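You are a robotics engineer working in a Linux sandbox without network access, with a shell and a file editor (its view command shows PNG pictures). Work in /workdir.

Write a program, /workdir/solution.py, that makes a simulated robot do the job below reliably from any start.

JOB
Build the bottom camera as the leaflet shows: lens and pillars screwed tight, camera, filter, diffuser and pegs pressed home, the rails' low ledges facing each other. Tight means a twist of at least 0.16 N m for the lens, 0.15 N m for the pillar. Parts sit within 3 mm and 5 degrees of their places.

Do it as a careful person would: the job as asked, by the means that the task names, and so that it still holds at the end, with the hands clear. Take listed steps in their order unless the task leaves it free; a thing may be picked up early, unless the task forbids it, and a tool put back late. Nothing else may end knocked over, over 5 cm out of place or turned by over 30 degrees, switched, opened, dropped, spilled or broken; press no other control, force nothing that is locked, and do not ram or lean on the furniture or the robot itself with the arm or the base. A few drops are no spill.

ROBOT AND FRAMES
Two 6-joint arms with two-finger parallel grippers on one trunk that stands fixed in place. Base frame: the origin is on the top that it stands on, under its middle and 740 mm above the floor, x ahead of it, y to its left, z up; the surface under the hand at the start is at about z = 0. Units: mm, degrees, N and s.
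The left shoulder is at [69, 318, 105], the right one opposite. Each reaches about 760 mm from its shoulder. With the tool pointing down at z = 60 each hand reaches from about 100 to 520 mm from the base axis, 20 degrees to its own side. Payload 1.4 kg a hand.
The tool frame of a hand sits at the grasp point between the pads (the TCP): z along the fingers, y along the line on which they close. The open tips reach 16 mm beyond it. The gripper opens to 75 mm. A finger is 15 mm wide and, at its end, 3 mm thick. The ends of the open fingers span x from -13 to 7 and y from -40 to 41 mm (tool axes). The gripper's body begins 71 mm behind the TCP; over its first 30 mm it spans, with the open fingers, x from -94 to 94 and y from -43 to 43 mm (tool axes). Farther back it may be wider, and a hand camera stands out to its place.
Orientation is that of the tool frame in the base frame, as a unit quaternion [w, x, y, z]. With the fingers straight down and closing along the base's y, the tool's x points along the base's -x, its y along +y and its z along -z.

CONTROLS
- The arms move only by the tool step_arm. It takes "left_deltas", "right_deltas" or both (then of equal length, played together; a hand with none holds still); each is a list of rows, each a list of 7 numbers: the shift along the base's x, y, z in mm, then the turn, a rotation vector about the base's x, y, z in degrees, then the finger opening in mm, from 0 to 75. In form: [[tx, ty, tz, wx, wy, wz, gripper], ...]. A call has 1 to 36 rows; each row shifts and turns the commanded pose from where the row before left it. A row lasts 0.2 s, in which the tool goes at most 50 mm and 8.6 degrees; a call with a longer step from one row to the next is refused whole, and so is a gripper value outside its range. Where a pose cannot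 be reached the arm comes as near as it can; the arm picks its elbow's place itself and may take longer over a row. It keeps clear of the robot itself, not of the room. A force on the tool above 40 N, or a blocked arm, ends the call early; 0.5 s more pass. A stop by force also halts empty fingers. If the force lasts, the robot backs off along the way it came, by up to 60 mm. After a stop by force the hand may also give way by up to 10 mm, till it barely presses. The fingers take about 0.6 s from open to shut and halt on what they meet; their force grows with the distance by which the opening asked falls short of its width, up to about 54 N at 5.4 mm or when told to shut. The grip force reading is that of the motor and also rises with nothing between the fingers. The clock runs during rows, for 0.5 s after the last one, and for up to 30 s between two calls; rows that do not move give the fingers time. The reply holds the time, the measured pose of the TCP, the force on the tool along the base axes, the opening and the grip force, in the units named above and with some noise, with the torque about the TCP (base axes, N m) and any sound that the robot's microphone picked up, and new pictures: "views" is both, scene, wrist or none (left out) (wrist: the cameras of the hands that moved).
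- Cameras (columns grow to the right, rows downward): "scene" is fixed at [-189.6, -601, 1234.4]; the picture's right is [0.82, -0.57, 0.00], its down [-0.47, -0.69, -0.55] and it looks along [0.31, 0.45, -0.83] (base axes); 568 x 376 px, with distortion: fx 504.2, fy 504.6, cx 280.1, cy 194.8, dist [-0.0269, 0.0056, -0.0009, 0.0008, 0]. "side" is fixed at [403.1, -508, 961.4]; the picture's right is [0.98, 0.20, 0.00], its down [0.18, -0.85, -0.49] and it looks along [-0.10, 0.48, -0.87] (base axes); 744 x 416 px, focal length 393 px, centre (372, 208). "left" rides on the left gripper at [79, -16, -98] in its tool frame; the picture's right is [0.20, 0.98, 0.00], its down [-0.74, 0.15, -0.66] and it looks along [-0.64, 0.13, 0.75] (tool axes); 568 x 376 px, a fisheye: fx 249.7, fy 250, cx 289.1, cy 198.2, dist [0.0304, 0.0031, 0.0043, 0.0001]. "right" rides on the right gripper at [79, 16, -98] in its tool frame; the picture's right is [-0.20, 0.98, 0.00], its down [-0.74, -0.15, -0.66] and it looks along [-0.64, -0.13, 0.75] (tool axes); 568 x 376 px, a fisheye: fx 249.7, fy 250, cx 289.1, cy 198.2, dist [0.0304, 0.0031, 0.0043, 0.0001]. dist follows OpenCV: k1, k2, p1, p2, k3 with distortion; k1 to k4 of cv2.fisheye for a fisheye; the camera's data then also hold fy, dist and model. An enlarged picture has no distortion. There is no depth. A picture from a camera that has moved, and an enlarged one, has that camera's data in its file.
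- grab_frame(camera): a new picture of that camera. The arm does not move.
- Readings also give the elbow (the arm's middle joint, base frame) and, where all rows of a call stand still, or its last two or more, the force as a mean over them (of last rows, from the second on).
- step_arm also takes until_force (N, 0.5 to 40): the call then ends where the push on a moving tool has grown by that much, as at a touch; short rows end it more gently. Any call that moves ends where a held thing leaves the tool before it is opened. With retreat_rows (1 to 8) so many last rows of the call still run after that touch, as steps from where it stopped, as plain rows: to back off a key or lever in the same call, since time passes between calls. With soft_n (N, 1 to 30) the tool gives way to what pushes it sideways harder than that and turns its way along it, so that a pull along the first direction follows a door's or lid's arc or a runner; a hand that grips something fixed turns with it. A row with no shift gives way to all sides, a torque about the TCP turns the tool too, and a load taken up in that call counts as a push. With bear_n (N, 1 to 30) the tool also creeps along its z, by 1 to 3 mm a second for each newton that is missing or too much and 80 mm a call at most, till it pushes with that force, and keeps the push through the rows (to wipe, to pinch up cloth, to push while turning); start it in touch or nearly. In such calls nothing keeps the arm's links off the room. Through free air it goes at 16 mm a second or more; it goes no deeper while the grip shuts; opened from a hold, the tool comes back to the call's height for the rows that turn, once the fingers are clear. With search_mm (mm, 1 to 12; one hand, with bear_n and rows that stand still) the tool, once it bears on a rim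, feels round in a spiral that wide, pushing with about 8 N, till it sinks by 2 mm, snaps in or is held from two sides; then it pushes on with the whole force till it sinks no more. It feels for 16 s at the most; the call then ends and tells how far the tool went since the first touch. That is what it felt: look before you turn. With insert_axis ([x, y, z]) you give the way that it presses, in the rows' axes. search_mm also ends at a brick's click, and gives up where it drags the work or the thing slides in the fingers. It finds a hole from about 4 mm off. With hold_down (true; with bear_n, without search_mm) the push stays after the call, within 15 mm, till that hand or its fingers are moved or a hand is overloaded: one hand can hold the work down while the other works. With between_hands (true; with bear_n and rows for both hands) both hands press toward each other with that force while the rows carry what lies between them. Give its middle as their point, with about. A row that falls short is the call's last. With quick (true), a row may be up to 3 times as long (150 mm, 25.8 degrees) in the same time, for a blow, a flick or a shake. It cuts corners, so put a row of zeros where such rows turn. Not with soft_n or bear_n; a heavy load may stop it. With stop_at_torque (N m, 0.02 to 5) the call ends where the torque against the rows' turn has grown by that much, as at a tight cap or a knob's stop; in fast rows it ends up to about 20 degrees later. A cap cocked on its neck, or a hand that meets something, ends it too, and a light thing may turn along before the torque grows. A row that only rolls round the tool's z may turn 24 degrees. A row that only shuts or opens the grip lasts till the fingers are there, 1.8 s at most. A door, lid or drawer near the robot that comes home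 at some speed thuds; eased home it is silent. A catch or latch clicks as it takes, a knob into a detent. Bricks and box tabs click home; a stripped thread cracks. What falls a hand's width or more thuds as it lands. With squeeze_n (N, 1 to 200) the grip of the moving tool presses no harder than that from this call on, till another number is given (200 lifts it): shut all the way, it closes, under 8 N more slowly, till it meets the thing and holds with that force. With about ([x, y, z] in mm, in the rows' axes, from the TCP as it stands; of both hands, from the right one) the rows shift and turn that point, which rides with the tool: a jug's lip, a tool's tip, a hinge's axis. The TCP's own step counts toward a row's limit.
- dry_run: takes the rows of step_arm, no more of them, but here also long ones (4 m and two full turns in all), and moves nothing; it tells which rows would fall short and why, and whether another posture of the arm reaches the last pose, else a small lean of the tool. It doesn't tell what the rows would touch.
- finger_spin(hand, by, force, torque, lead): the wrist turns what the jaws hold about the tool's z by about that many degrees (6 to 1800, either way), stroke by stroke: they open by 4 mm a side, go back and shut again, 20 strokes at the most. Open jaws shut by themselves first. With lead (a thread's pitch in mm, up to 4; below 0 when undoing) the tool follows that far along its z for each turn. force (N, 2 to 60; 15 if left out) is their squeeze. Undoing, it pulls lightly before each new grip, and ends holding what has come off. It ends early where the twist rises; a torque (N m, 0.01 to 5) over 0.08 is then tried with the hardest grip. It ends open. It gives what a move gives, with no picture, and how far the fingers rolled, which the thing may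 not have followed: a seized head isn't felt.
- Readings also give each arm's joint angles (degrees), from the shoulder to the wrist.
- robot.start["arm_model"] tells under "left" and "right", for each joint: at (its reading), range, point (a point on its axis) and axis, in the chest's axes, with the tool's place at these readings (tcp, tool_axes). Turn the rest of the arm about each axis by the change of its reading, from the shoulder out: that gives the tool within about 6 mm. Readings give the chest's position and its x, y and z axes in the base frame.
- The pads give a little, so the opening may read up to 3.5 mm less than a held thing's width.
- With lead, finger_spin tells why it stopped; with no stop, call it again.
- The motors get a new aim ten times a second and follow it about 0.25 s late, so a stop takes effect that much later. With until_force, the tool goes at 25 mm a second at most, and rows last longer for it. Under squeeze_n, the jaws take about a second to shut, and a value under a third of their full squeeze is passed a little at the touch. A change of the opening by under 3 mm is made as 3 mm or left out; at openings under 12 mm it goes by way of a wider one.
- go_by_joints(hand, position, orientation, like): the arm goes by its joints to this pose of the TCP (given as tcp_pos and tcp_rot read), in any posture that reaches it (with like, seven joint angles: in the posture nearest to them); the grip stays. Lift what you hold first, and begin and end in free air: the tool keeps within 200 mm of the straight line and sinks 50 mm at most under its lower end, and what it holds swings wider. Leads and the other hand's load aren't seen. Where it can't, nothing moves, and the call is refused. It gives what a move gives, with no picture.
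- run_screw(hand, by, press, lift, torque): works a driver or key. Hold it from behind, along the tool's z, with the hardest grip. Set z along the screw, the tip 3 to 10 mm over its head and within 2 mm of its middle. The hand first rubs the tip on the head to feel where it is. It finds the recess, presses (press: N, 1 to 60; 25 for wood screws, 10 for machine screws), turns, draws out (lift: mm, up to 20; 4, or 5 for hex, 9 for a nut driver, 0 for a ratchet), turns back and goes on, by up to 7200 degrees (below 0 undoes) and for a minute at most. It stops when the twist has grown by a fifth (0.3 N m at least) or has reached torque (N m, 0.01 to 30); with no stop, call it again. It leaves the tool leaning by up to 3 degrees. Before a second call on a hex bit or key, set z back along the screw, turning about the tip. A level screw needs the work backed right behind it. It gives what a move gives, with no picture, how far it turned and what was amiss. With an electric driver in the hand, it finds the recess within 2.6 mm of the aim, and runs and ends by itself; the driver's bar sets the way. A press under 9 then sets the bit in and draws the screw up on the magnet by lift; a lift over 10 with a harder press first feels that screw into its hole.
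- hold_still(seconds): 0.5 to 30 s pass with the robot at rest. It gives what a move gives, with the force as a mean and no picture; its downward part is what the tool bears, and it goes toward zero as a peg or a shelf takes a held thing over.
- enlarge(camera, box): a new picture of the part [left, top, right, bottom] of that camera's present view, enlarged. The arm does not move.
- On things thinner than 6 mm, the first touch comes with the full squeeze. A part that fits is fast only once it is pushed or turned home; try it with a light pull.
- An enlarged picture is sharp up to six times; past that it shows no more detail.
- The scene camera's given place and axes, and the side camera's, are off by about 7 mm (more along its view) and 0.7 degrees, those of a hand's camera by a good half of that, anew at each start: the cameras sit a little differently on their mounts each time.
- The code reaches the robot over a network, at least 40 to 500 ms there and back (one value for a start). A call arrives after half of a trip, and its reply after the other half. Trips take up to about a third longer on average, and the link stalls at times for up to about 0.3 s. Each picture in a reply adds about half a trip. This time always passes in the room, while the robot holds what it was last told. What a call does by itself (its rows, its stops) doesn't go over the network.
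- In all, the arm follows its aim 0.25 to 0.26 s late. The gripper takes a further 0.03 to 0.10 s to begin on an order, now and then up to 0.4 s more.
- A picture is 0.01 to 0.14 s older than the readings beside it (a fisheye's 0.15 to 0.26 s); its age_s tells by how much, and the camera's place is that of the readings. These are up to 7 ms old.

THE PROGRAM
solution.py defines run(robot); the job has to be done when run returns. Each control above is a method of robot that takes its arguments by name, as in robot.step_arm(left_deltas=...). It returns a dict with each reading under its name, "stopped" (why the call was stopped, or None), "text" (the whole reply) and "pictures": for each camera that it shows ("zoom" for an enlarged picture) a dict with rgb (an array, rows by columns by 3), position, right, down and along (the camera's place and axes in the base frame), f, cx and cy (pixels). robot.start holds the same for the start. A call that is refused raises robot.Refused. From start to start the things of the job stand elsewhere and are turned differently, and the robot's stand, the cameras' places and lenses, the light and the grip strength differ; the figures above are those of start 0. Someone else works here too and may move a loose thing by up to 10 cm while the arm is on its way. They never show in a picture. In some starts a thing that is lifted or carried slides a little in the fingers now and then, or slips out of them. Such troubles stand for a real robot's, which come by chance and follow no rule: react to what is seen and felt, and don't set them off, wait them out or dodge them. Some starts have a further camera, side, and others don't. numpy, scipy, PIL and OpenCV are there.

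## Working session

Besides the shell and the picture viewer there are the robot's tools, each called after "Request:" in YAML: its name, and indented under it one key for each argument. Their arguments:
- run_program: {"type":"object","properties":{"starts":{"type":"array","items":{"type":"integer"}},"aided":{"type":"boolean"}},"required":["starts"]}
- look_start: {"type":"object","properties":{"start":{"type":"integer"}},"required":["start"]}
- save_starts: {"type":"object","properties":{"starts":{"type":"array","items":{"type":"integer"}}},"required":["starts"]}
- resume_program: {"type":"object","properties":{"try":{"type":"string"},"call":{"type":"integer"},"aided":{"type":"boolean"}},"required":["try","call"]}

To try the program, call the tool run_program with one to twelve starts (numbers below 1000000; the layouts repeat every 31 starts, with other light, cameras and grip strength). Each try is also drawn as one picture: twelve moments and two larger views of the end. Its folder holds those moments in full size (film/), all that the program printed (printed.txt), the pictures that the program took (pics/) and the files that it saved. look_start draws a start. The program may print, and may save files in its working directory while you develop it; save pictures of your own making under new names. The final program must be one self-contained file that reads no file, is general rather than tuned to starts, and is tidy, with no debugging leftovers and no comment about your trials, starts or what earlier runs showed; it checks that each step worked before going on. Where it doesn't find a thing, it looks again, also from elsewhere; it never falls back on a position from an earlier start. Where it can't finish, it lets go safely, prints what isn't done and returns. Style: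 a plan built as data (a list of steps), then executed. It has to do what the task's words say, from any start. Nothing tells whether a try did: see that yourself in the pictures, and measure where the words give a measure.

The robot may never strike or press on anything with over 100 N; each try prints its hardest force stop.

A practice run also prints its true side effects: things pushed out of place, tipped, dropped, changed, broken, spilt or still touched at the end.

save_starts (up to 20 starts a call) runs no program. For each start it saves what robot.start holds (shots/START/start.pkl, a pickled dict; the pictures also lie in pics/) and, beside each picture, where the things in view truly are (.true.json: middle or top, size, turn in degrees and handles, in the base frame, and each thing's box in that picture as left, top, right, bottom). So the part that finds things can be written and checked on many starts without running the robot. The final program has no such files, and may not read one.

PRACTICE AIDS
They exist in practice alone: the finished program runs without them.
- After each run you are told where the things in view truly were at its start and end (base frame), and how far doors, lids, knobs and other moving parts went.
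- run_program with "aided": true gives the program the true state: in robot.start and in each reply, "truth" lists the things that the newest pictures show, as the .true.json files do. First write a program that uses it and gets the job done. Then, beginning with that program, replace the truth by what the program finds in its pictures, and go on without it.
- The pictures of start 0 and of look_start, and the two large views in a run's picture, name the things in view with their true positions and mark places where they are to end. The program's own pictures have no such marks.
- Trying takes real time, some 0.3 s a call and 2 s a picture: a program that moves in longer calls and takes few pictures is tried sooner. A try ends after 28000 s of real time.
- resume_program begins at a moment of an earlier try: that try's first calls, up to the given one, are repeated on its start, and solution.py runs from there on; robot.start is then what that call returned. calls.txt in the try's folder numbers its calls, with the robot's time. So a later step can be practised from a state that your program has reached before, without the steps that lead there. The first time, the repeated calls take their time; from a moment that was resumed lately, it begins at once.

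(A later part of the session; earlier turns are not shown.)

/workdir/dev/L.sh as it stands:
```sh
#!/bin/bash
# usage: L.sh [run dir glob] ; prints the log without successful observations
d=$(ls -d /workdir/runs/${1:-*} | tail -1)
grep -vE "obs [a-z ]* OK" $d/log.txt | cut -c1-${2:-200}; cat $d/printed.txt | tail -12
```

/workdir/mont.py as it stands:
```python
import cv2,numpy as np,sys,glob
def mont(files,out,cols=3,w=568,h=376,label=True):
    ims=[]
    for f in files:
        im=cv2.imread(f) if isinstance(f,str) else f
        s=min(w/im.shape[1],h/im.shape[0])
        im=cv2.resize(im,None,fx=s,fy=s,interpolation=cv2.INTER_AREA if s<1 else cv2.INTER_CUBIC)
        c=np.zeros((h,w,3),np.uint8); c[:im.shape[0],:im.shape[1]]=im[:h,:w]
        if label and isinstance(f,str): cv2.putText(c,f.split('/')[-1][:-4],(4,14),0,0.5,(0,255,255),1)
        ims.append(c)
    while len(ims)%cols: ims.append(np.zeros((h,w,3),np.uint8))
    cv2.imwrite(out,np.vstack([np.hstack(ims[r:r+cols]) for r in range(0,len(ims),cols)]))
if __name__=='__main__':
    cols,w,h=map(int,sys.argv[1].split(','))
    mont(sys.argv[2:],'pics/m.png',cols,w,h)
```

View /workdir/pics/m.png

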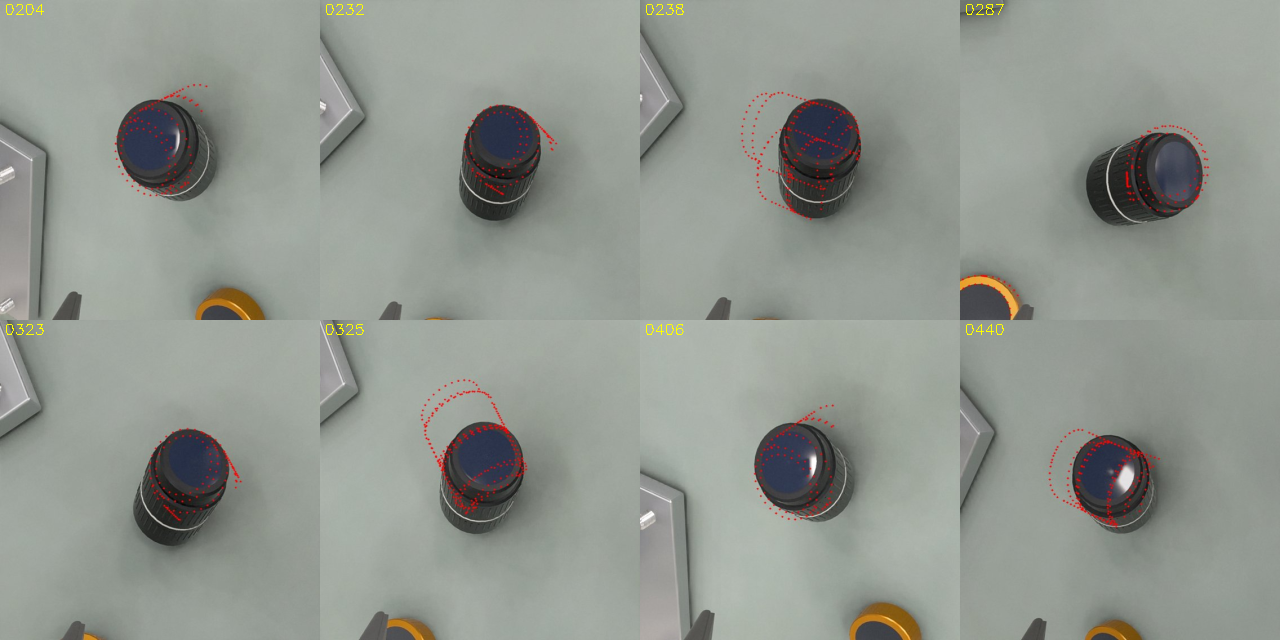

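```bash
cd /workdir; dev/L.sh 040_start6 210 | sed -n '/STEP 3 /,/STEP 4 /p' | cut -c1-190 | awk '/miss \[/{m++; if(m%6)next} {print}' | head -150
```

```text
[312 765] STEP 3 pillar cpu 137 MB 125
[312 765] ROUTE pillar [('right', 10, array([275., -96.,   0.,   0.,   0., 165.])), ('right', 0, array([ 404., -363.,   14.,   -0.,    0., -107.]))] 10.0
[315 776]      obs pillar BAD q0.23 v1.0 s1 [-10.03   2.59  -0.01  -0.03   0.01   9.85] 0.76s
[316 776]      obs pillar BAD q0.24 v1.0 s1 [-9.99  3.83  0.02 -0.04  0.01  9.85] 0.58s
[316 776] TROUBLE the pillar is not where it was
[325 799]      obs pillar BAD q0.12 v1.0 s4 [ 19.35  -3.88   0.06  -0.02  -0.04 -10.17] 0.96s
[329 811]      obs pillar BAD q0.11 v1.0 s5 [22.19  0.83  0.17  0.03 -0.07 -8.73] 0.74s
[332 816]      obs pillar BAD q0.10 v1.0 s5 [ 22.63  -3.76  -0.05  -0.04  -0.05 -13.69] 0.57s
[335 820]    CONFIRM pillar [242.48 107.12  13.  ] 0.81 [0.64 0.51] -12.7
[335 820] ROUTE pillar [('right', 12, array([ 298., -107.,    0.,   -0.,   -0., -161.])), ('right', 0, array([ 404., -363.,   14.,   -0.,    0., -107.]))] 9.9
[351 861]       miss [-4.4   4.05 16.91  0.69  0.33 -0.12] sag [0. 0. 0. 0. 0. 0.]
[366 892]       miss [ 0.14  1.06  1.74  0.39 -0.21 -0.1 ] sag [ 0.2  -0.15  0.47 -0.43 -0.14  0.23]
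[369 897] TROUBLE the pillar has slid in the fingers
[373 903] ROUTE pillar [('right', 28, array([ 404., -363.,   14.,   -0.,    0., -107.]))] 10.7
[387 934]       miss [-0.53  1.15  0.34 -0.17 -0.09  0.23] sag [ 0.01 -0.19  0.29 -0.25  0.88 -0.13]
[393 947]    REL hover [ 0.09 -3.2  18.05 -0.27 -0.04 -0.17] pillar [413, -348, 67] yaw 22 tilt 31 z [18, 116]
[396 952]    REL down [-2.73 -2.77  8.75 -0.01  0.39  0.5 ] pillar [415, -346, 60] yaw 22 tilt 32 z [11, 109]
[399 960]    REL hover [ 0.12 -0.58 17.93 -0.14 -0.15  0.12] pillar [415, -348, 67] yaw 22 tilt 31 z [18, 116]
[402 965]    REL down [-3.97 -3.5   8.43 -0.5   1.33  0.12] pillar [415, -346, 60] yaw 21 tilt 32 z [11, 108]
[403 970]       miss [-2.48  2.49 -0.97  1.15  0.51 -0.12] sag [-0.1  -0.11  0.1  -0.11  0.97 -0.06]
[415 993]       miss [-1.2  -0.7  -0.3  -0.24  0.03  0.07] sag [-0.08 -0.12  0.16 -0.13  0.92 -0.02]
[419 1001]    REL hover [-1.54 -1.96 16.23 -0.11 -0.1  -0.01] pillar [414, -347, 66] yaw 22 tilt 30 z [17, 114]
[422 1006]    REL down [-4.3  -0.14  8.26  0.31  0.91 -0.06] pillar [417, -345, 60] yaw 22 tilt 32 z [11, 108]
[429 1022]       miss [-1.39  0.89 -0.58 -0.1   0.24  0.18] sag [-0.25 -0.32  0.49 -0.31  0.94 -0.21]
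[439 1042]    REL hover [ 2.14 -0.67 18.24  0.26 -0.26  0.06] pillar [413, -351, 68] yaw 23 tilt 30 z [19, 117]
[442 1047]      obs base BAD q0.44 v0.1 s0 [-0.35  0.09  0.04 -0.07 -0.03 -0.01] 0.42s
[442 1047]    REL down [ 1.03 -0.91  7.98  0.28  0.9  -0.12] pillar [414, -349, 60] yaw 22 tilt 32 z [11, 108]
[443 1052]       miss [-3.41 -0.28 -0.36  0.26  0.53  0.02] sag [-0.16 -0.34  0.32 -0.02  0.95 -0.08]
[455 1075]       miss [-0.85  0.64 -0.15 -0.23  0.02  0.22] sag [-0.12 -0.34  0.42 -0.31  0.97 -0.13]
[455 1075]    REL hover [-0.03  0.9  17.98  0.1  -0.21  0.22] pillar [416, -349, 68] yaw 23 tilt 30 z [19, 117]
[458 1080]    REL down [-2.65 -0.12  8.03 -0.38  1.16 -0.21] pillar [416, -347, 60] yaw 22 tilt 32 z [11, 108]
[469 1104]       miss [-1.49  0.08 -0.82 -0.21  0.29  0.08] sag [-0.23 -0.45  0.42 -0.06  0.96 -0.38]
[473 1112]    REL hover [ 0.07 -2.34 17.17  0.07  0.03  0.04] pillar [413, -349, 66] yaw 23 tilt 30 z [18, 115]
[476 1118]    REL down [-4.06 -4.11  8.94  0.16  1.02  0.49] pillar [414, -346, 60] yaw 23 tilt 31 z [12, 108]
[483 1134]       miss [-1.68  0.38 -0.64 -0.27  0.26  0.06] sag [-0.22 -0.4   0.63 -0.43  0.99 -0.3 ]
[493 1155]    REL hover [-0.55 -0.1  16.38  0.24 -0.08  1.05] pillar [415, -350, 65] yaw 24 tilt 30 z [16, 114]
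[496 1160]    REL down [-3.55 -1.27  9.4  -0.    1.09  1.09] pillar [416, -348, 60] yaw 23 tilt 31 z [11, 108]
[497 1165]       miss [-0.21  1.86  0.98  0.53  0.24  2.9 ] sag [-0.32 -0.6   0.9  -0.49  0.87 -0.41]
[507 1185]      obs base BAD q0.43 v0.1 s1 [ 0.5  -0.13  0.14 -0.04 -0.07  0.12] 0.61s
[509 1189]       miss [-0.96  0.19 -0.47 -0.26  0.08  0.  ] sag [-0.4  -0.66  0.87 -0.51  0.93 -0.61]
[509 1189]    REL hover [ 0.39 -0.95 17.53  0.07 -0.26 -1.3 ] pillar [415, -351, 66] yaw 22 tilt 29 z [17, 115]
[512 1194]    REL down [-3.88 -0.8   9.69 -0.17  1.05 -1.13] pillar [417, -349, 60] yaw 22 tilt 31 z [12, 109]
[519 1211]    REL hover [-2.11  1.93 17.79 -0.05 -0.25 -0.02] pillar [419, -350, 66] yaw 24 tilt 29 z [18, 115]
[522 1216]    REL down [-5.54  2.28  9.75  0.47  1.19  0.14] pillar [420, -347, 60] yaw 24 tilt 31 z [12, 108]
[525 1224]       miss [-2.5   1.89 -0.7  -0.04  0.33  0.02] sag [-0.45 -0.62  0.68 -0.31  1.19 -0.71]
[531 1236]    REL hover [-2.12 -2.87 16.17 -0.03 -0.31  0.1 ] pillar [415, -347, 65] yaw 24 tilt 29 z [16, 113]
[534 1241]    REL down [-6.77 -2.21  9.68  0.37  1.08  0.11] pillar [417, -345, 60] yaw 24 tilt 31 z [12, 108]
[539 1253]       miss [-2.09  0.8  -0.39  0.04  0.09  0.15] sag [-0.33 -0.41  0.74 -0.44  1.05 -0.49]
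[549 1274]      obs base BAD q0.40 v0.1 s0 [-0.02  0.03  0.1  -0.02 -0.08  0.09] 0.41s
[551 1278]       miss [-0.99 -0.8   0.76 -0.35  0.14  0.02] sag [-0.3  -0.11  0.4  -0.31  1.05 -0.45]
[551 1278]    REL hover [ 3.71 -2.96 18.44  0.07 -0.37  0.02] pillar [411, -353, 66] yaw 24 tilt 29 z [18, 115]
[554 1283]    REL down [-1.83 -2.22  9.96  0.54  1.1   0.26] pillar [414, -350, 60] yaw 24 tilt 31 z [12, 108]
[557 1291]      obs base BAD q0.42 v0.0 s0 [ 0.44 -0.2  -0.01 -0.03 -0.09  0.02] 0.27s
[561 1299]      obs base BAD q0.42 v0.0 s0 [ 0.1  -0.07 -0.05  0.02 -0.07 -0.03] 0.40s
[565 1307]       miss [-1.21  0.41  0.75 -0.01  0.06 -0.09] sag [-0.18 -0.18  0.52 -0.21  1.03 -0.38]
[567 1312]    REL hover [ 1.67  1.92 18.31  0.27 -0.09  0.13] pillar [416, -353, 67] yaw 24 tilt 30 z [18, 115]
[570 1317]    REL down [-1.56  0.9  10.07  0.17  0.95  0.2 ] pillar [418, -351, 60] yaw 24 tilt 31 z [12, 108]
[575 1329]    REL hover [-4.31 -0.44 18.33  0.37 -0.1  -0.05] pillar [418, -347, 67] yaw 24 tilt 30 z [18, 115]
[578 1335]    REL down [-8.88 -0.53  9.62  0.24  0.98  0.19] pillar [420, -344, 60] yaw 24 tilt 31 z [12, 108]
[581 1342]       miss [-2.21 -0.36 -1.33 -0.25  0.4   0.09] sag [-0.23 -0.28  0.66 -0.51  1.05 -0.41]
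[585 1351]    REL hover [ 4.96 -0.74 17.24 -0.04 -0.27  0.22] pillar [413, -354, 66] yaw 24 tilt 30 z [17, 114]
[588 1356]    REL down [ 2.26 -0.02  9.61  0.32  1.12 -0.06] pillar [415, -352, 60] yaw 24 tilt 31 z [12, 108]
[589 1360] TROUBLE the pillar doesn't go into its seat
[593 1365] ROUTE pillar [('right', 28, array([ 246., -205.,    0.,    0.,    0.,   -5.])), ('right', 0, array([ 403., -363.,   14.,   -0.,    0., -107.]))] 11.7
[602 1382]       miss [ 1.5   3.41  6.21  1.13 -0.7   0.04] sag [0. 0. 0. 0. 0. 0.]
[606 1390]      obs pillar BAD q0.24 v1.0 s4 [-10.3   -9.88  -0.04   0.    -0.05  -0.02] 0.51s
[607 1390]      obs pillar BAD q0.23 v1.0 s4 [-9.97 -9.29  0.04  0.    0.02 -0.02] 0.39s
[607 1390] TROUBLE the pillar is not where it was
[615 1402]      obs pillar BAD q0.14 v1.0 s2 [ 9.58  3.87  0.06 -0.    0.01  0.01] 0.38s
[618 1410]      obs pillar BAD q0.14 v1.0 s18 [ 12.48 -28.25   0.    -0.08  -0.1   -0.01] 0.58s
[621 1414]      obs pillar BAD q0.16 v1.0 s5 [  7.56 -13.7    0.17   0.07  -0.04  -0.01] 0.58s
[624 1419]    CONFIRM pillar [ 248.02 -211.78   13.  ] 0.78 [0.52 0.58] -11.4
[626 1425]    CONFIRM pillar [ 248.02 -211.78   13.  ] 0.78 [0.57 0.7 ] -22.9
[626 1425] ROUTE pillar [('right', 13, array([ 321., -115.,    0.,    0.,    0.,  -85.])), ('right', 0, array([ 403., -363.,   14.,   -0.,    0., -107.]))] 8.8
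[638 1453]       miss [-1.34  0.45 -1.2  -0.17  0.14 -0.02] sag [0.26 0.46 0.03 0.14 0.27 0.35]
[643 1466]      obs pillar BAD q0.53 v0.8 s1 [ 0.8  -1.26  0.24  0.02 -0.05 -0.37] 0.02s
[645 1469]      obs rail BAD q0.59 v0.4 s0 [ 0.3   0.39 -0.01  0.04 -0.02  0.1 ] 0.02s
[645 1469]      obs pillar BAD q0.53 v0.8 s1 [0.48 0.58 0.04 0.21 0.02 0.22] 0.02s
[645 1469]      obs pillar BAD q0.58 v0.5 s0 [ 0.26 -0.51  0.41  0.06 -0.12 -0.19] 0.02s
[652 1485]      obs pillar BAD q0.58 v0.5 s4 [-1.01 -0.95 -0.48  0.08  0.34 -0.44] 0.33s
[654 1488]      obs pillar BAD q0.48 v0.4 s1 [-0.32 -0.34 -0.27 -0.01  0.1  -0.02] 0.19s
[656 1492]      obs pillar BAD q0.46 v0.3 s2 [-0.21 -0.66 -0.37  0.06  0.21 -0.25] 0.02s
[656 1492]       miss [-0.7   0.64 -2.1  -0.18  0.07 -0.21] sag [-0.08  0.32  0.33 -0.26  0.18  0.11]
[659 1497]      obs pillar BAD q0.51 v0.2 s1 [-0.53 -0.41 -0.53 -0.07  0.11  0.13] 0.42s
[668 1513]    REL hover [ 0.5   0.32 16.91  0.33 -0.01  0.1 ] pillar [403, -363, 77] yaw -125 tilt 0 z [30, 124]
[671 1518]    REL down [-0.05  0.28  4.55  0.25 -0.01  0.14] pillar [403, -365, 66] yaw -126 tilt 0 z [19, 112]
[673 1522]    ARC right 0 32
[677 1527]       miss [-0.18  2.71  1.5  -0.01  0.06  0.31] sag [-0.14  0.31  0.17 -0.22  0.22  0.07]
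[679 1530]     1440 pillar [403, -365, 66] yaw -126 tilt 0 z [19, 112] base [371, -281, 13] yaw 74 tilt 0 z [0, 26]
[681 1540]    STROKE 31 0.08 [ 2.6 -0.6  3.2] 0
[691 1559]     1207.5 pillar [403, -365, 65] yaw 2 tilt 0 z [18, 111] base [371, -281, 13] yaw 74 tilt 0 z [0, 26]
[693 1570]    STROKE 31 0.03 [ 2.8 -0.5  4.4] 0
[697 1581]       miss [-1.41  2.62 -2.23  0.28  0.25 -0.07] sag [-0.1   0.29  0.3  -0.27  0.11 -0.03]
[703 1590]     975.0 pillar [403, -365, 64] yaw 129 tilt 0 z [18, 111] base [371, -281, 13] yaw 74 tilt 0 z [0, 26]
[705 1600]    STROKE 31 0.04 [ 3.  -0.9  3.2] 0
[711 1613]     742.5 pillar [403, -365, 63] yaw -103 tilt 0 z [17, 110] base [371, -281, 13] yaw 74 tilt 0 z [0, 26]
[713 1624]    STROKE 31 0.05 [3.4 0.  2.2] 0
[717 1635]       miss [-1.16  0.9  -1.51  0.04  0.1  -0.44] sag [-0.28  0.11  0.62 -0.45  0.13 -0.45]
[719 1637]     510.0 pillar [403, -365, 63] yaw 25 tilt 0 z [16, 109] base [371, -281, 13] yaw 74 tilt 0 z [0, 26]
[721 1648]    STROKE 31 0.07 [3.4 0.2 2.7] 0
[731 1667]     277.5 pillar [403, -365, 62] yaw 152 tilt 0 z [15, 108] base [371, -281, 13] yaw 74 tilt 0 z [0, 26]
[733 1678]    STROKE 31 0.05 [ 3.8 -1.6  5. ] 0
[737 1688]       miss [-1.62  1.53 -1.24  0.06  0.29 -0.18] sag [-0.22  0.1   0.53 -0.39  0.05 -0.53]
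[741 1694]     45.0 pillar [403, -365, 61] yaw -80 tilt 0 z [14, 107] base [371, -281, 13] yaw 74 tilt 0 z [0, 26]
[743 1700]    STROKE 8 0.29 [-4.6  1.4  1.6] 0
[751 1710]     -15.0 pillar [403, -365, 61] yaw -126 tilt 0 z [14, 107] base [371, -281, 13] yaw 74 tilt 0 z [0, 26]
[753 1717]    STROKE 8 0.31 [ 5.2 -0.2  7. ] 0
[758 1724]    REL END [   0.5    -0.58    0.97   -0.05    0.15 -165.  ] pillar [403, -365, 61] yaw -126 tilt 0 z [14, 107]
[758 1724] CHECKPOINT c4
[758 1724] STEP 4 pillar cpu 252 MB 125
```

```bash
cd /workdir; sed -n '/^\[366 /,/^\[396 /p' runs/040_start6/log.txt | cut -c1-200 | grep -v "obs \(base\|camera\|lens\|filter\|rail\|plate\|peg\|ring\)" ; ls runs/040_start6/ov | awk '$0>="0360" && $0<"0400"' | tr '\n' ' '; grep -E "^(36[5-9]|37[0-4]) " runs/040_start6/texts.txt | cut -c1-330
```

```text
[366 892]      obs pillar OK  q0.50 v1.0 s1 [-0.3   1.28 -0.54  0.1  -0.24 -0.05] 0.69s
[366 892]       miss [ 0.14  1.06  1.74  0.39 -0.21 -0.1 ] sag [ 0.2  -0.15  0.47 -0.43 -0.14  0.23]
[369 897]      obs pillar OK  q0.67 v0.8 s3 [ 0.94 34.94  3.47 30.73 -1.23 -0.06] 0.72s
[369 897] TROUBLE the pillar has slid in the fingers
[373 903] ROUTE pillar [('right', 28, array([ 404., -363.,   14.,   -0.,    0., -107.]))] 10.7
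[377 914]      obs pillar OK  q0.57 v0.7 s2 [-0.34 -0.63  0.59 -0.33 -0.07  0.32] 0.26s
[377 914]       miss [-4.13 -4.06  9.03 -0.76  1.04  0.32] sag [0. 0. 0. 0. 0. 0.]
[379 918]      obs pillar OK  q0.61 v0.9 s2 [ 0.04 -0.56 -0.2  -0.35  0.06 -0.16] 0.30s
[379 918]       miss [-3.32 -2.29 -2.25 -0.89  0.57 -0.28] sag [ 0.08  0.08 -0.05  0.07  0.6   0.07]
[381 922]      obs pillar OK  q0.60 v0.7 s0 [-0.03 -0.08 -0.03 -0.1  -0.05  0.03] 0.37s
[381 922]       miss [-2.04 -0.28 -1.55 -0.46  0.15 -0.03] sag [ 0.06  0.04  0.06 -0.07  0.77 -0.02]
[383 926]      obs pillar OK  q0.64 v0.7 s0 [ 0.02 -0.06  0.04 -0.1  -0.07  0.02] 0.39s
[383 926]       miss [-1.27  0.18 -0.54 -0.44  0.03 -0.02] sag [ 0.01 -0.04  0.16 -0.24  0.82 -0.11]
[385 930]      obs pillar OK  q0.65 v0.7 s0 [ 0.04 -0.05 -0.07 -0.1  -0.07  0.01] 0.33s
[385 930]       miss [-2.66  0.73 -1.09 -0.14  0.14 -0.29] sag [ 0.02 -0.16  0.35 -0.32  0.88 -0.24]
[387 934]      obs pillar OK  q0.60 v0.7 s0 [-0.02 -0.02 -0.01 -0.05 -0.    0.01] 0.05s
[387 934]       miss [-0.53  1.15  0.34 -0.17 -0.09  0.23] sag [ 0.01 -0.19  0.29 -0.25  0.88 -0.13]
[389 939]      obs pillar OK  q0.57 v0.7 s0 [-0.1  -0.04 -0.19 -0.02  0.12 -0.01] 0.04s
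[389 939]       miss [-0.99  0.56 -1.17 -0.08  0.18  0.06] sag [-0.02 -0.05  0.19 -0.17  0.91 -0.04]
[391 943]      obs pillar OK  q0.66 v0.9 s1 [-0.8  -1.35  2.94 -0.03  0.16 -0.13] 0.12s
[391 943]       miss [-2.38 -1.13  2.86 -0.31  0.17 -0.13] sag [-0.04 -0.11  0.17 -0.12  1.   -0.04]
[393 947]      obs pillar OK  q0.71 v1.0 s10 [-1.19  0.34 -0.48  0.24  0.77 -0.42] 0.40s
[393 947]       miss [-2.72  1.61  0.06  0.1   0.25 -0.17] sag [-0.05 -0.24  0.29 -0.23  0.92 -0.02]
[393 947]    REL hover [ 0.09 -3.2  18.05 -0.27 -0.04 -0.17] pillar [413, -348, 67] yaw 22 tilt 31 z [18, 116]
[396 952]      obs pillar OK  q0.73 v1.0 s0 [-0.6  -0.38 -0.28 -0.29  0.41 -0.01] 0.23s
0362.jpg 0364.jpg 0366.jpg 0369.jpg 0376.jpg 0377.jpg 0379.jpg 0381.jpg 0383.jpg 0385.jpg 0387.jpg 0389.jpg 0391.jpg 0393.jpg 0396.jpg 0399.jpg 365 step_arm {'right_deltas': (11, [-1.5, 1.2, -35.7, -2.0, 0.1, -0.4])} [] ('r', [43.5, 13.9, 0.0, 100.7, 66.1, 87.5, -49.9], [0.9, -0.2, 0.9], [0.0, 0.09, 0.06], 38.6)
366 enlarge {'camera': 'right'} []
367 step_arm {'right_deltas': (3, [0.0, 0.0, 0.0, 0.0, 0.0, 0.0]), 'squeeze_n': 200} [] ('r', [43.6, 13.9, 0.0, 100.8, 66.1, 87.6, -49.9], [0.8, 0.6, 3.2], [0.05, 0.1, 0.04], 24.8)
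368 step_arm {'right_deltas': (7, [2.0, 1.3, 42.1, 1.4, -1.7, 0.0])} [] ('r', [43.7, 13.7, 0.0, 95.5, 72.1, 87.7, -49.6], [1.4, -1.0, -2.4], [0.03, 0.02, 0.01], 24.5)
369 enlarge {'camera': 'right'} []
370 go_by_joints {'hand': 'left', 'position': [206.40000000000003, 558.4, 184.19999999999996], 'orientation': [0.2959601960302708, -0.4719365288050265, 0.8128906735561157, 0.16997713961198]} [] ('l', [-60.6, -20.6, 0.0, 114.7, 46.2, 89.7, -0.4], [-1.1, -0.9, -1.7], [0.0, -0.02, -0.06], 47.5)
371 step_arm {'right_deltas': (3, [0.0, 0.0, 0.0, 0.0, 0.0, 0.0]), 'squeeze_n': 200} [] ('r', [43.7, 13.7, 0.0, 95.4, 72.1, 87.7, -49.6], [1.2, -0.6, -2.8], [0.03, 0.05, 0.04], 24.5)
372 step_arm {'right_deltas': (4, [-0.4, 0.7, 14.4, -0.4, 0.2, -0.2])} [] ('r', [43.8, 13.7, 0.0, 92.2, 75.8, 87.7, -49.6], [0.7, -1.1, -2.7], [0.06, 0.03, 0.01], 24.5)
373 go_by_joints {'hand': 'right', 'position': [294.59999999999997, -112.70000000000002, 111.5], 'orientation': [0.01299253792982352, 0.7275821240701223, -0.685606232296846, -0.019988519892036337]} [] ('r', [43.8, 13.8, 0.0, 92.2, 75.7, 87.7, -49.7], [-0.2, 0.1, -0.1], [-0.02, 0.01, -0.01], 24.5)
374 step_arm {'right_deltas': (36, [97.2, -250.9, 19.9, 94.9, 52.9, -186.1])} [] ('r', [-31.0, 9.0, 0.0, 101.6, 68.5, 64.6, 87.4], [0.8, 1.3, 0.3], [-0.06, 0.08, 0.05], 24.5)
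```

```bash
cd /workdir; python mont.py 4,380,380 $(ls runs/040_start6/ov/* | awk -F/ '$4>="0364" && $4<"0397"' | head -12)
```

```text
(no output)
```

View /workdir/pics/m.png

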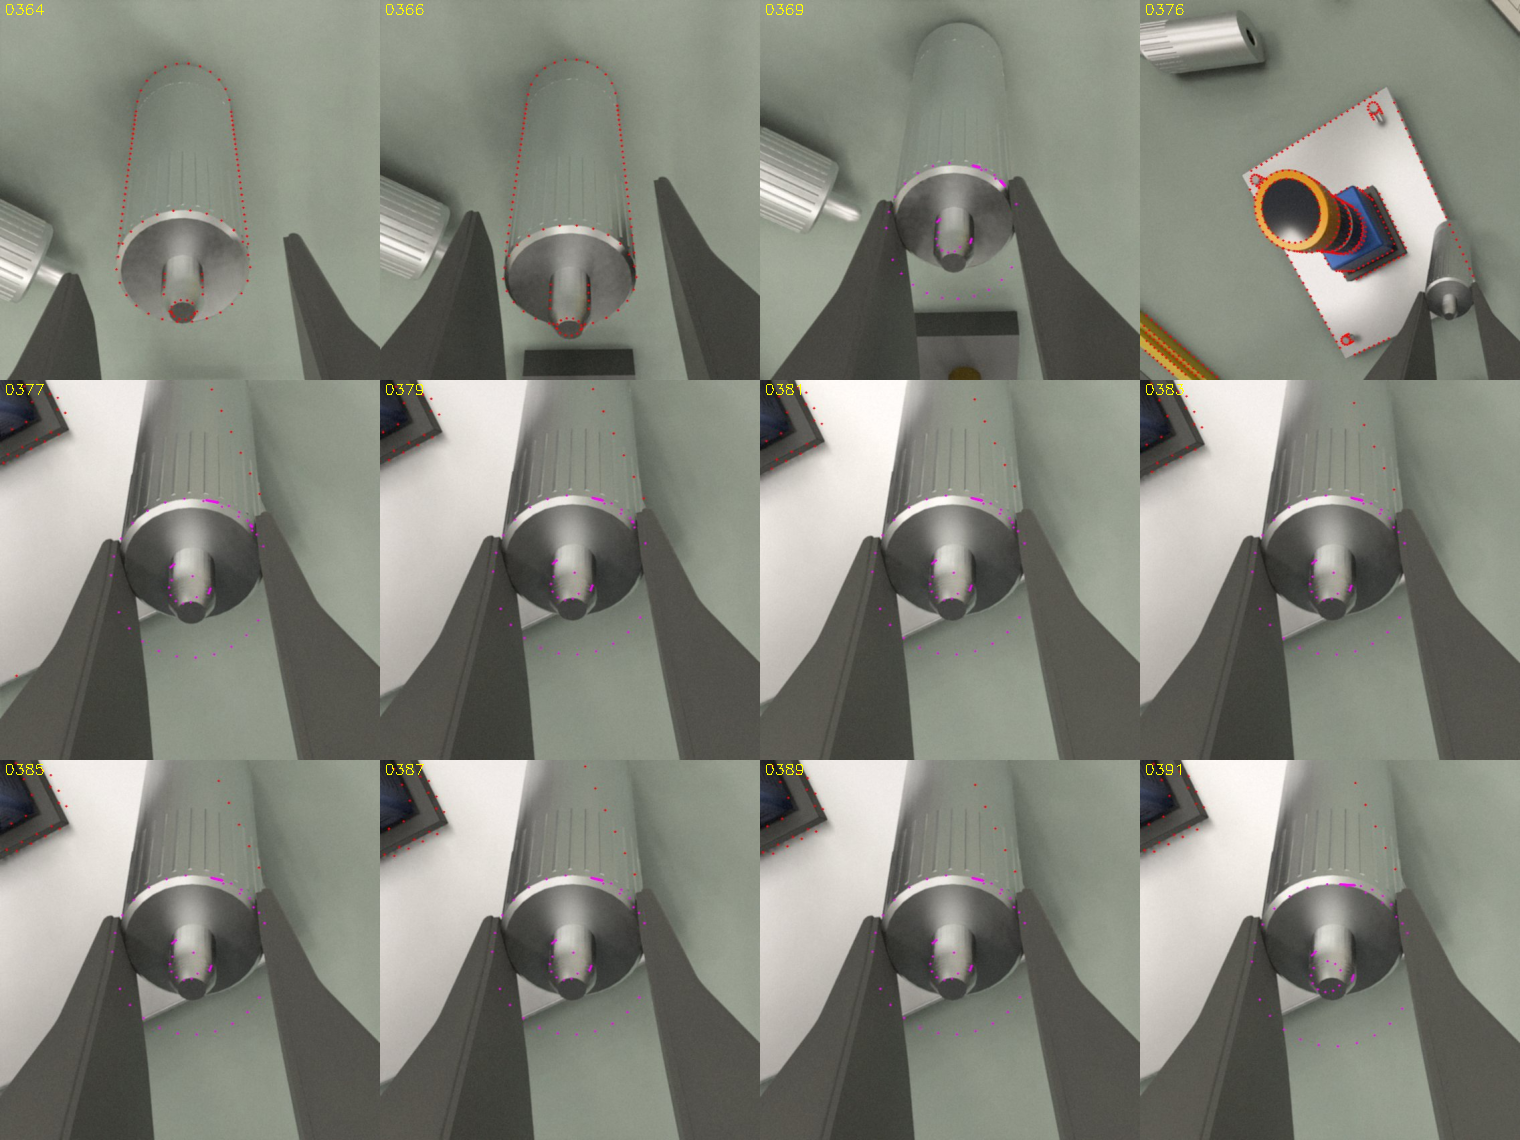

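```bash
cd /workdir/dev; cat src/3_vision.py
```

```text
# ---------------------------------------------------------------- estimation

class Unknown:
    """Six numbers of the filter's state: a pose within a parent, or six joint offsets."""

    def __init__(self, state, value, sigma, parent=None):
        self.state, self.value, self.parent = state, value, parent
        self.index = slice(len(state.covariance), len(state.covariance) + 6)
        state.unknowns.append(self)
        state.covariance = np.pad(state.covariance, (0, 6))
        self.loosen(sigma)

    def spread(self, sigma):
        """The covariance that goes with six standard deviations."""
        return np.diag(np.square(sigma))

    def loosen(self, sigma, keep=1):
        """Keeps a share of the present uncertainty and adds to it."""
        covariance = self.state.covariance
        covariance[self.index] *= keep
        covariance[:, self.index] *= keep
        covariance[self.index, self.index] += self.spread(sigma)

    def reset(self, value, sigma, parent=None):
        self.value, self.parent = value, parent
        self.loosen(sigma, 0)

    def nudge(self, d):
        self.value = self.value + d if self.value.ndim == 1 else nudged(self.value, d)

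    @property
    def pose(self):
        return self.parent.pose @ self.value if self.parent else self.value

    def jacobian(self):
        """How the state moves this frame, as a motion of the base frame."""
        outer = self.parent.pose if self.parent else np.eye(4)
        J = self.parent.jacobian() if self.parent else np.zeros((6, len(self.state.covariance)))
        J[:, self.index] += adjoint(outer @ pose(self.value[:3, 3]))
        return J


class State:
    """An error-state Kalman filter."""

    def __init__(self):
        self.unknowns, self.covariance = [], np.zeros((0, 0))

    @contextmanager
    def undone(self):
        """Whatever is added or learnt within this block is forgotten after it."""
        unknowns, covariance = [(each, each.value) for each in self.unknowns], self.covariance.copy()
        yield
        self.unknowns, self.covariance = [each for each, _ in unknowns], covariance
        for each, value in unknowns:
            each.value = value

    def relative(self, camera, part):
        """A part's pose in a camera, with Jacobian and covariance in the part's own axes."""
        J = adjoint(inv(part.pose)) @ (part.jacobian() - camera.jacobian())
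        return inv(camera.pose) @ part.pose, J, J @ self.covariance @ J.T

    def update(self, J, information, pull, noise):
        """Takes in the likelihood exp(pull.d - d.information.d / 2), blurred by noise, of d = J x."""
        blur = inv(np.eye(6) + information @ noise)
        information, pull, cross = blur @ information, blur @ pull, self.covariance @ J.T
        gain = cross @ inv(np.eye(6) + information @ J @ cross)
        self.covariance -= gain @ information @ cross.T
        self.covariance = (self.covariance + self.covariance.T) / 2
        change = gain @ pull
        for unknown in self.unknowns:
            unknown.nudge(change[unknown.index])


@dataclass
class Fit:
    """A shape's pose in a camera, as its edges in one picture tell it."""
    pose: np.ndarray
    points: np.ndarray  # the shape's edge points that are in view
    hits: np.ndarray    # from 0 to 1: how well each of them lies on an edge in the picture
    share: float        # what share of all its edge points they are
    information: np.ndarray
    pull: np.ndarray
    surprise: float     # squared distance from the expected pose, in standard deviations

    @property
    def quality(self):
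        return self.hits.mean()

    def evidence(self, rival, detail):
        """What the edge points that two fits don't share say for this one and against its rival."""
        apart = norm(self.points[:, None] - rival.points, axis=2) > detail
        return (self.hits[apart.all(1)] - 0.45).sum() - (rival.hits[apart.all(0)] - 0.45).sum()


def contrast(gradient, colour_weight):
    grey = gradient.mean(-1, keepdims=True)
    return np.sqrt(grey[..., 0] ** 2 + colour_weight * ((gradient - grey) ** 2).sum(-1))


class View:
    """One picture of a hand's camera, whole (fisheye) or enlarged (pinhole)."""

    def __init__(self, picture):
        self.rgb, self.maps = picture["rgb"], {}
        self.size = np.array(self.rgb.shape[1::-1])
        self.focal = np.array([picture["f"], picture.get("fy", picture["f"])])
        self.centre = np.array([picture["cx"], picture["cy"]])
        self.fisheye = list(picture["dist"]) if picture.get("model") == "fisheye" else None
        self.read_pose = from_axes(*(picture[key] for key in ("position", "right", "down", "along")))
        self.image = cv2.GaussianBlur(np.sqrt(self.rgb.astype(np.float32) * 160 + 400), (0, 0), 0.8)

    def pixels(self, points):
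        if self.fisheye is None:
            return points[..., :2] / np.maximum(points[..., 2:], 1e-3) * self.focal + self.centre
        angle = np.arctan2(norm(points[..., :2], axis=-1), points[..., 2])
        bent = angle * np.polyval([*self.fisheye[::-1], 1], angle ** 2)
        return unit(points[..., :2]) * bent[..., None] * self.focal + self.centre

    def rays(self, uv):
        """The inverse of pixels()."""
        flat, angles = (uv - self.centre) / self.focal, np.linspace(0, 1.5, 60)
        if self.fisheye is None:
            return unit(np.c_[flat, np.ones(len(flat))])
        angle = np.interp(norm(flat, axis=-1), angles * np.polyval([*self.fisheye[::-1], 1], angles ** 2), angles)
        return np.concatenate([unit(flat) * np.sin(angle)[..., None], np.cos(angle)[..., None]], -1)

    def shows(self, points, border=4):
        uv = self.pixels(points)
        return (unit(points)[..., 2] > 0.45) & ((uv > border) & (uv < self.size - 1 - border)).all(-1)

    def project_edges(self, T, points, along):
        """Pixels and pixel normals of edge points."""
        uv = self.pixels(apply(T, points))
        tangent = unit(self.pixels(apply(T, points + 0.1 * along)) - uv)
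        return uv, tangent[..., ::-1] * (1, -1)

    def edge_jacobian(self, T, points, uv, normals):
        moved = self.pixels(apply(T @ motion(0.01 * np.eye(6)), points))
        return ((moved - uv) * normals).sum(-1).T / 0.01

    def edges_across(self, uv, normals, reach):
        """Offsets and strengths of the three clearest picture edges along each normal."""
        steps = np.arange(-reach - 2, reach + 3)
        lines = uv[:, None] + steps[:, None] * normals[:, None]
        sideways = normals[:, None, ::-1] * (1, -1)
        profile = sum(cv2.remap(self.image, (lines + k * sideways).astype(np.float32), None,
                                cv2.INTER_LINEAR, borderMode=cv2.BORDER_REPLICATE) for k in (-2, 0, 2))
        slope = contrast((profile[:, 2:] - profile[:, :-2]) / 6, 4)
        before, here, after = slope[:, :-2], slope[:, 1:-1], slope[:, 2:]
        strength = np.where((here >= before) & (here > after) & (here > 1.2), here, 0)
        offset = steps[2:-2] + (before - after) / np.minimum(before - 2 * here + after, -1e-6) / 2
        best = np.argsort(-strength, axis=1)[:, :3]
        return (np.take_along_axis(np.where(strength > 0, offset, 1e3), best, 1),
                np.take_along_axis(strength, best, 1))

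    def stripes(self, T, radius, z0, z1):
        """How clearly a cylinder at T shows lines along it, between two heights."""
        points = radius * unit(inv(T)[:3, 3] * (1, 1, 0)) + np.outer(np.linspace(z0, z1, 9), EZ)
        reach = int(radius / 2 * self.focal[0] / norm(T[:3, 3])) + 1
        return np.log1p(self.edges_across(*self.project_edges(T, points, EZ), reach)[1][:, 2].mean())

    def edge_maps(self, scale):
        """Blurred maps of the edges of eight directions, in a picture scaled down."""
        if scale in self.maps:
            return self.maps[scale]
        image = cv2.resize(self.image, None, fx=scale, fy=scale, interpolation=cv2.INTER_AREA)
        dx, dy = cv2.Sobel(image, -1, 1, 0) / 8, cv2.Sobel(image, -1, 0, 1) / 8
        slopes = [contrast(dx * np.cos(a) + dy * np.sin(a), 25) for a in np.arange(8) * np.pi / 8]
        maps = np.array([np.clip((slopes[k] - slopes[k - 4] - 1) / 6, 0, 1) for k in range(8)], np.float32)
        maps = np.array([cv2.GaussianBlur(m, (0, 0), 1.2) for m in maps])
        maps[:, [0, -1]] = maps[:, :, [0, -1]] = 0
        self.maps[scale] = maps
        return maps

    def search(self, T, covariance, points, along, spread):
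        """A few poses near T that put the edge points on picture edges; a random search."""
        scale = 2 ** min(0, round(2 * np.log2(max(5 / spread, 0.7 * norm(T[:3, 3]) / self.focal[0]))) / 2)
        maps, root = self.edge_maps(scale), np.linalg.cholesky(covariance)
        pick = RANDOM.permutation(len(points))[:70]
        best = np.zeros((1, 6))
        for count, width in ((1200, 1.2), (700, 0.4), (400, 0.15)):
            tried = best[RANDOM.integers(len(best), size=count)] + width * RANDOM.normal(size=(count, 6))
            tried[:len(best)] = best
            uv, normals = self.project_edges(T @ motion(tried @ root.T), points[pick], along[pick])
            direction = np.round(np.arctan2(normals[..., 1], normals[..., 0]) * 8 / np.pi).astype(int) % 8
            u, v = ((uv + 0.5) * scale).astype(int).clip(0, np.array(maps.shape[:0:-1]) - 1).transpose(2, 0, 1)
            score = maps[direction, v, u].mean(1) - 0.001 * (tried ** 2).sum(1)
            best = tried[np.argsort(-score)[:20]]
        return list(T @ motion(best[[0, 2, 8]] @ root.T)), 2.5 / scale

    def fit(self, shape, expected, covariance, hidden):
        """Fits a shape near an expected pose; hidden() masks points that other things cover."""
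        def visible(T):
            points, along = shape.edges(inv(T)[:3, 3], self.focal[0])
            shown = self.shows(apply(T, points))
            shown[shown] = ~hidden(apply(T, points[shown]))
            return points[shown], along[shown], shown.mean()

        def refine(T, reach):
            for reach in np.ceil([reach + tolerance, reach / 2 + tolerance, 2 + tolerance]).astype(int):
                points, along, share = visible(T)
                if len(points) < 12:
                    return None
                uv, normals = self.project_edges(T, points, along)
                offsets, strengths = self.edges_across(uv, normals, reach)
                J, so_far = self.edge_jacobian(T, points, uv, normals), twist(inv(expected) @ T)
                d, rows = np.zeros(6), np.arange(len(points))
                for width in np.geomspace(reach, max(reach / 4, tolerance), 5):
                    misses = (offsets - (J @ d)[:, None]) / width
                    weights = np.minimum(strengths / 6, 1) / (1 + misses ** 2) ** 2
                    chosen = weights.argmax(1)
                    weight, offset = weights[rows, chosen] / width ** 2, offsets[rows, chosen]
                    information, pull = J.T @ (J * weight[:, None]), J.T @ (weight * offset)
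                    d = np.linalg.solve(information + prior, pull - prior @ so_far)
                T = T @ motion(d)
            on_edge = np.abs(offsets - (J @ d)[:, None]) < tolerance
            hits = (on_edge * np.minimum(strengths / 3, 1)).max(1)
            return Fit(T, apply(T, points), hits, share, information, pull + information @ so_far,
                       (so_far + d) @ prior @ (so_far + d))

        points, along, _ = visible(expected)
        if len(points) < 12:
            return None
        covariance = covariance + 0.01 * np.eye(6)
        prior = inv(covariance)
        tolerance = 0.6 + 0.12 * self.focal[0] / norm(expected[:3, 3])
        J = self.edge_jacobian(expected, points, *self.project_edges(expected, points, along))
        spread = np.sqrt(((J @ covariance) * J).sum(1).mean())
        fits = [refine(expected, min(2.5 * spread, 10))]
        for _ in range((1 if self.fisheye else 3) if spread > 2.5 else 0):
            starts, reach = self.search(expected, covariance, points, along, spread)
            fits += [refine(T, reach) for T in starts]
            if any(fit and fit.quality > 0.58 for fit in fits):
                break
        return max(filter(None, fits), key=lambda fit: fit.quality - 0.002 * fit.surprise, default=None)
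```

```bash
cd /workdir; dev/L.sh 040_start6 210 | sed -n '/STEP 4 /,$p' | cut -c1-190 | grep -E "TROUBLE|STEP|ROUTE|TEXT|END|CONFIRM|PUSH|EASED"
```

```text
[758 1724] STEP 4 pillar cpu 252 MB 125
[758 1724] ROUTE pillar [('left', 12, array([ 302.,  -37.,    0.,   -0.,   -0., -101.])), ('right', 0, array([ 300., -331.,   14.,   -0.,   -0., -107.]))] 9.2
[885 2033]    REL END [ 0.25 -0.37  0.74 -0.19 -0.1  30.  ] pillar [299, -335, 61] yaw 164 tilt 0 z [14, 107]
[885 2033] STEP 5 pillar cpu 280 MB 125
[885 2033] ROUTE pillar [('left', 16, array([284., 240.,  13., -59.,  75.,  59.])), ('left', 13, array([ 236., -228.,    0.,   -0.,   -0., -114.])), ('right', 0, array([ 341., -193.,   14., 
[1047 2396]    REL END [  0.06  -0.64   1.43   0.42   0.2  120.  ] pillar [340, -197, 61] yaw 110 tilt 0 z [14, 107]
[1047 2396] STEP 6 pillar cpu 317 MB 125
[1047 2396] ROUTE pillar [('left', 12, array([102., -88.,   0.,   0.,   0.,  65.])), ('right', 1, array([ 445., -224.,   13.,   -0.,   -0., -107.]))] 10.3
[1105 2519] TROUBLE the place is out of reach
[1194 2733]    REL END [ -0.26   0.24   1.13   0.2   -0.62 120.  ] pillar [444, -227, 61] yaw -46 tilt 0 z [14, 107]
[1194 2733] STEP 7 plate cpu 343 MB 125
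[1194 2733] ROUTE plate [('right', 49, array([ 372., -277.,   94.,    0.,   -0., -107.]))] 1.9
[1225 2787]    REL END [ 0.33 -0.97 -0.66 -0.59  0.23 -0.38] plate [371, -281, 102] yaw -107 tilt 0 z [94, 110]
[1225 2787] STEP 8 ring light cpu 351 MB 125
[1225 2787] ROUTE ring light [('right', 8, array([ 371., -278.,   99.,   -0.,    1., -107.]))] 4.0
[1254 2839]    REL END [  0.14   0.01   0.82   0.55  -0.06 -90.  ] ring light [371, -281, 113] yaw -75 tilt 0 z [99, 127]
[1254 2839] STEP 9 diffuser cpu 356 MB 125
[1254 2839] ROUTE diffuser [('right', 17, array([ 474., -473.,    0.,    0.,    0.,  -76.])), ('right', 13, array([ 371., -278.,  122.,    0.,    0.,  163.]))] 9.6
[1301 2923]    PUSH 10 [ 1.8 -1.7  9.6] [ 365.99 -310.05  145.52] 1
[1302 2924]    PUSH 16 [-0.4 -0.8 10.5] [ 365.7  -309.95  145.21] 1
[1303 2926]    PUSH 22 [-0.2 -1.2 15.5] [ 364.43 -310.26  144.09] 1
[1304 2928]    TEXT step_arm heard: snap
[1304 2928]    PUSH 27 [ 1.  -0.1 20.4] [ 363.69 -310.05  141.56] 0
[1305 2931]    EASED [ 2.1 -0.9  7.2] [ 366.13 -309.44  144.75] 0
[1309 2937]    REL END [ 0.24  0.06 -0.41  0.07 -0.38 15.  ] diffuser [371, -281, 130] yaw 36 tilt 0 z [122, 138]
[1309 2937] STEP 10 peg cpu 365 MB 125
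[1309 2937] ROUTE peg [('right', 3, array([ 380., -347.,   90.,    0.,    0., -107.]))] 2.6
[1338 2994]    PUSH 10 [ 1.3 -1.9 12. ] [ 379.46 -347.03  140.39] 1
[1339 2996]    TEXT step_arm heard: snap
[1339 2996]    PUSH 16 [-1.3  0.  10.8] [ 379.16 -347.17  136.21] 0
[1340 2998]    EASED [ 2.7 -2.  11.1] [ 379.45 -347.01  136.83] 0
[1344 3004]    REL END [  0.     0.41   0.23  -0.26  -0.11 120.  ] peg [379, -350, 125] yaw -133 tilt 1 z [91, 159]
[1344 3004] STEP 11 peg cpu 375 MB 125
[1344 3004] ROUTE peg [('right', 3, array([ 327., -330.,   89.,    1.,    0., -107.]))] 2.6
[1381 3076]    PUSH 10 [-0.4 -1.  11.2] [ 325.61 -331.37  142.22] 1
[1382 3078]    TEXT step_arm heard: snap
[1382 3078]    PUSH 16 [-0.6  0.2 10.1] [ 325.39 -331.44  137.94] 0
[1383 3079]    EASED [ 3.1 -3.  11.9] [ 325.7  -331.2   138.28] 0
[1387 3085]    REL END [  0.58  -0.36   1.51   0.25  -1.11 150.  ] peg [325, -334, 125] yaw -121 tilt 1 z [91, 159]
[1387 3085] STEP 12 peg cpu 389 MB 125
[1387 3085] ROUTE peg [('right', 3, array([ 365., -208.,   90.,    1.,    0., -107.]))] 2.8
[1416 3147]    PUSH 10 [-0.2  1.5 10.6] [ 364.17 -208.33  141.75] 1
[1417 3149]    TEXT step_arm heard: snap
[1417 3149]    PUSH 16 [ 0.9  1.5 10.6] [ 363.88 -209.36  136.76] 0
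[1418 3150]    EASED [ 3.5  0.9 11.1] [ 363.68 -207.63  137.18] 0
[1422 3156]    REL END [ -0.16  -0.09   0.87   0.44  -0.89 105.  ] peg [325, -334, 125] yaw -121 tilt 1 z [91, 158]
[1422 3156] STEP 13 peg cpu 402 MB 125
[1422 3156] ROUTE peg [('right', 5, array([ 418., -224.,   91.,    1.,    0., -107.]))] 3.2
[1475 3263]    PUSH 10 [-0.3  0.6  9.3] [ 418.17 -224.03  140.64] 1
[1476 3265]    TEXT step_arm heard: snap
[1476 3265]    PUSH 16 [ 1.5  0.4 10.4] [ 416.07 -224.31  135.61] 0
[1477 3267]    EASED [2.  1.8 8.1] [ 417.83 -224.24  136.28] 0
[1481 3273]    REL END [ 0.33  0.66 -0.21 -0.14  0.07 60.  ] peg [416, -228, 125] yaw 177 tilt 1 z [91, 158]
[1481 3273] STEP 14 rail cpu 428 MB 125
[1481 3273] ROUTE rail [('right', 10, array([ 399., -286.,  148.,    1.,    0., -107.]))] 11.3
[1489 3294]    TEXT step_arm stopped in row 10 (right hand): the force on the tool passed its limit at 40 N (the readings are from after the stop); the commanded pose is now the measured one
[1489 3294] TROUBLE the arm was stopped: stopped in row 10 (right hand): the force on the tool passed its limit at 40 N (the readings are from after the stop); the commanded pose is now the 
[1501 3308] ROUTE rail [('right', 31, array([ 399., -286.,  148.,    1.,    0., -107.]))] 14.7
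[1526 3358]    REL END [-1.28 -0.2   0.3   1.01 -0.03 -0.04] rail [398, -288, 157] yaw -107 tilt 0 z [149, 165]
[1526 3358] STEP 15 rail cpu 445 MB 146
[1526 3358] ROUTE rail [('left', 15, array([250., -51.,   0.,   0.,   0., 110.])), ('right', 5, array([ 346., -269.,  148.,    0.,   -1.,   73.]))] 23.7
[1577 3478]    REL END [ 0.74 -0.45  0.65 -0.56  0.16 -0.06] rail [345, -272, 157] yaw 73 tilt 0 z [149, 165]
```

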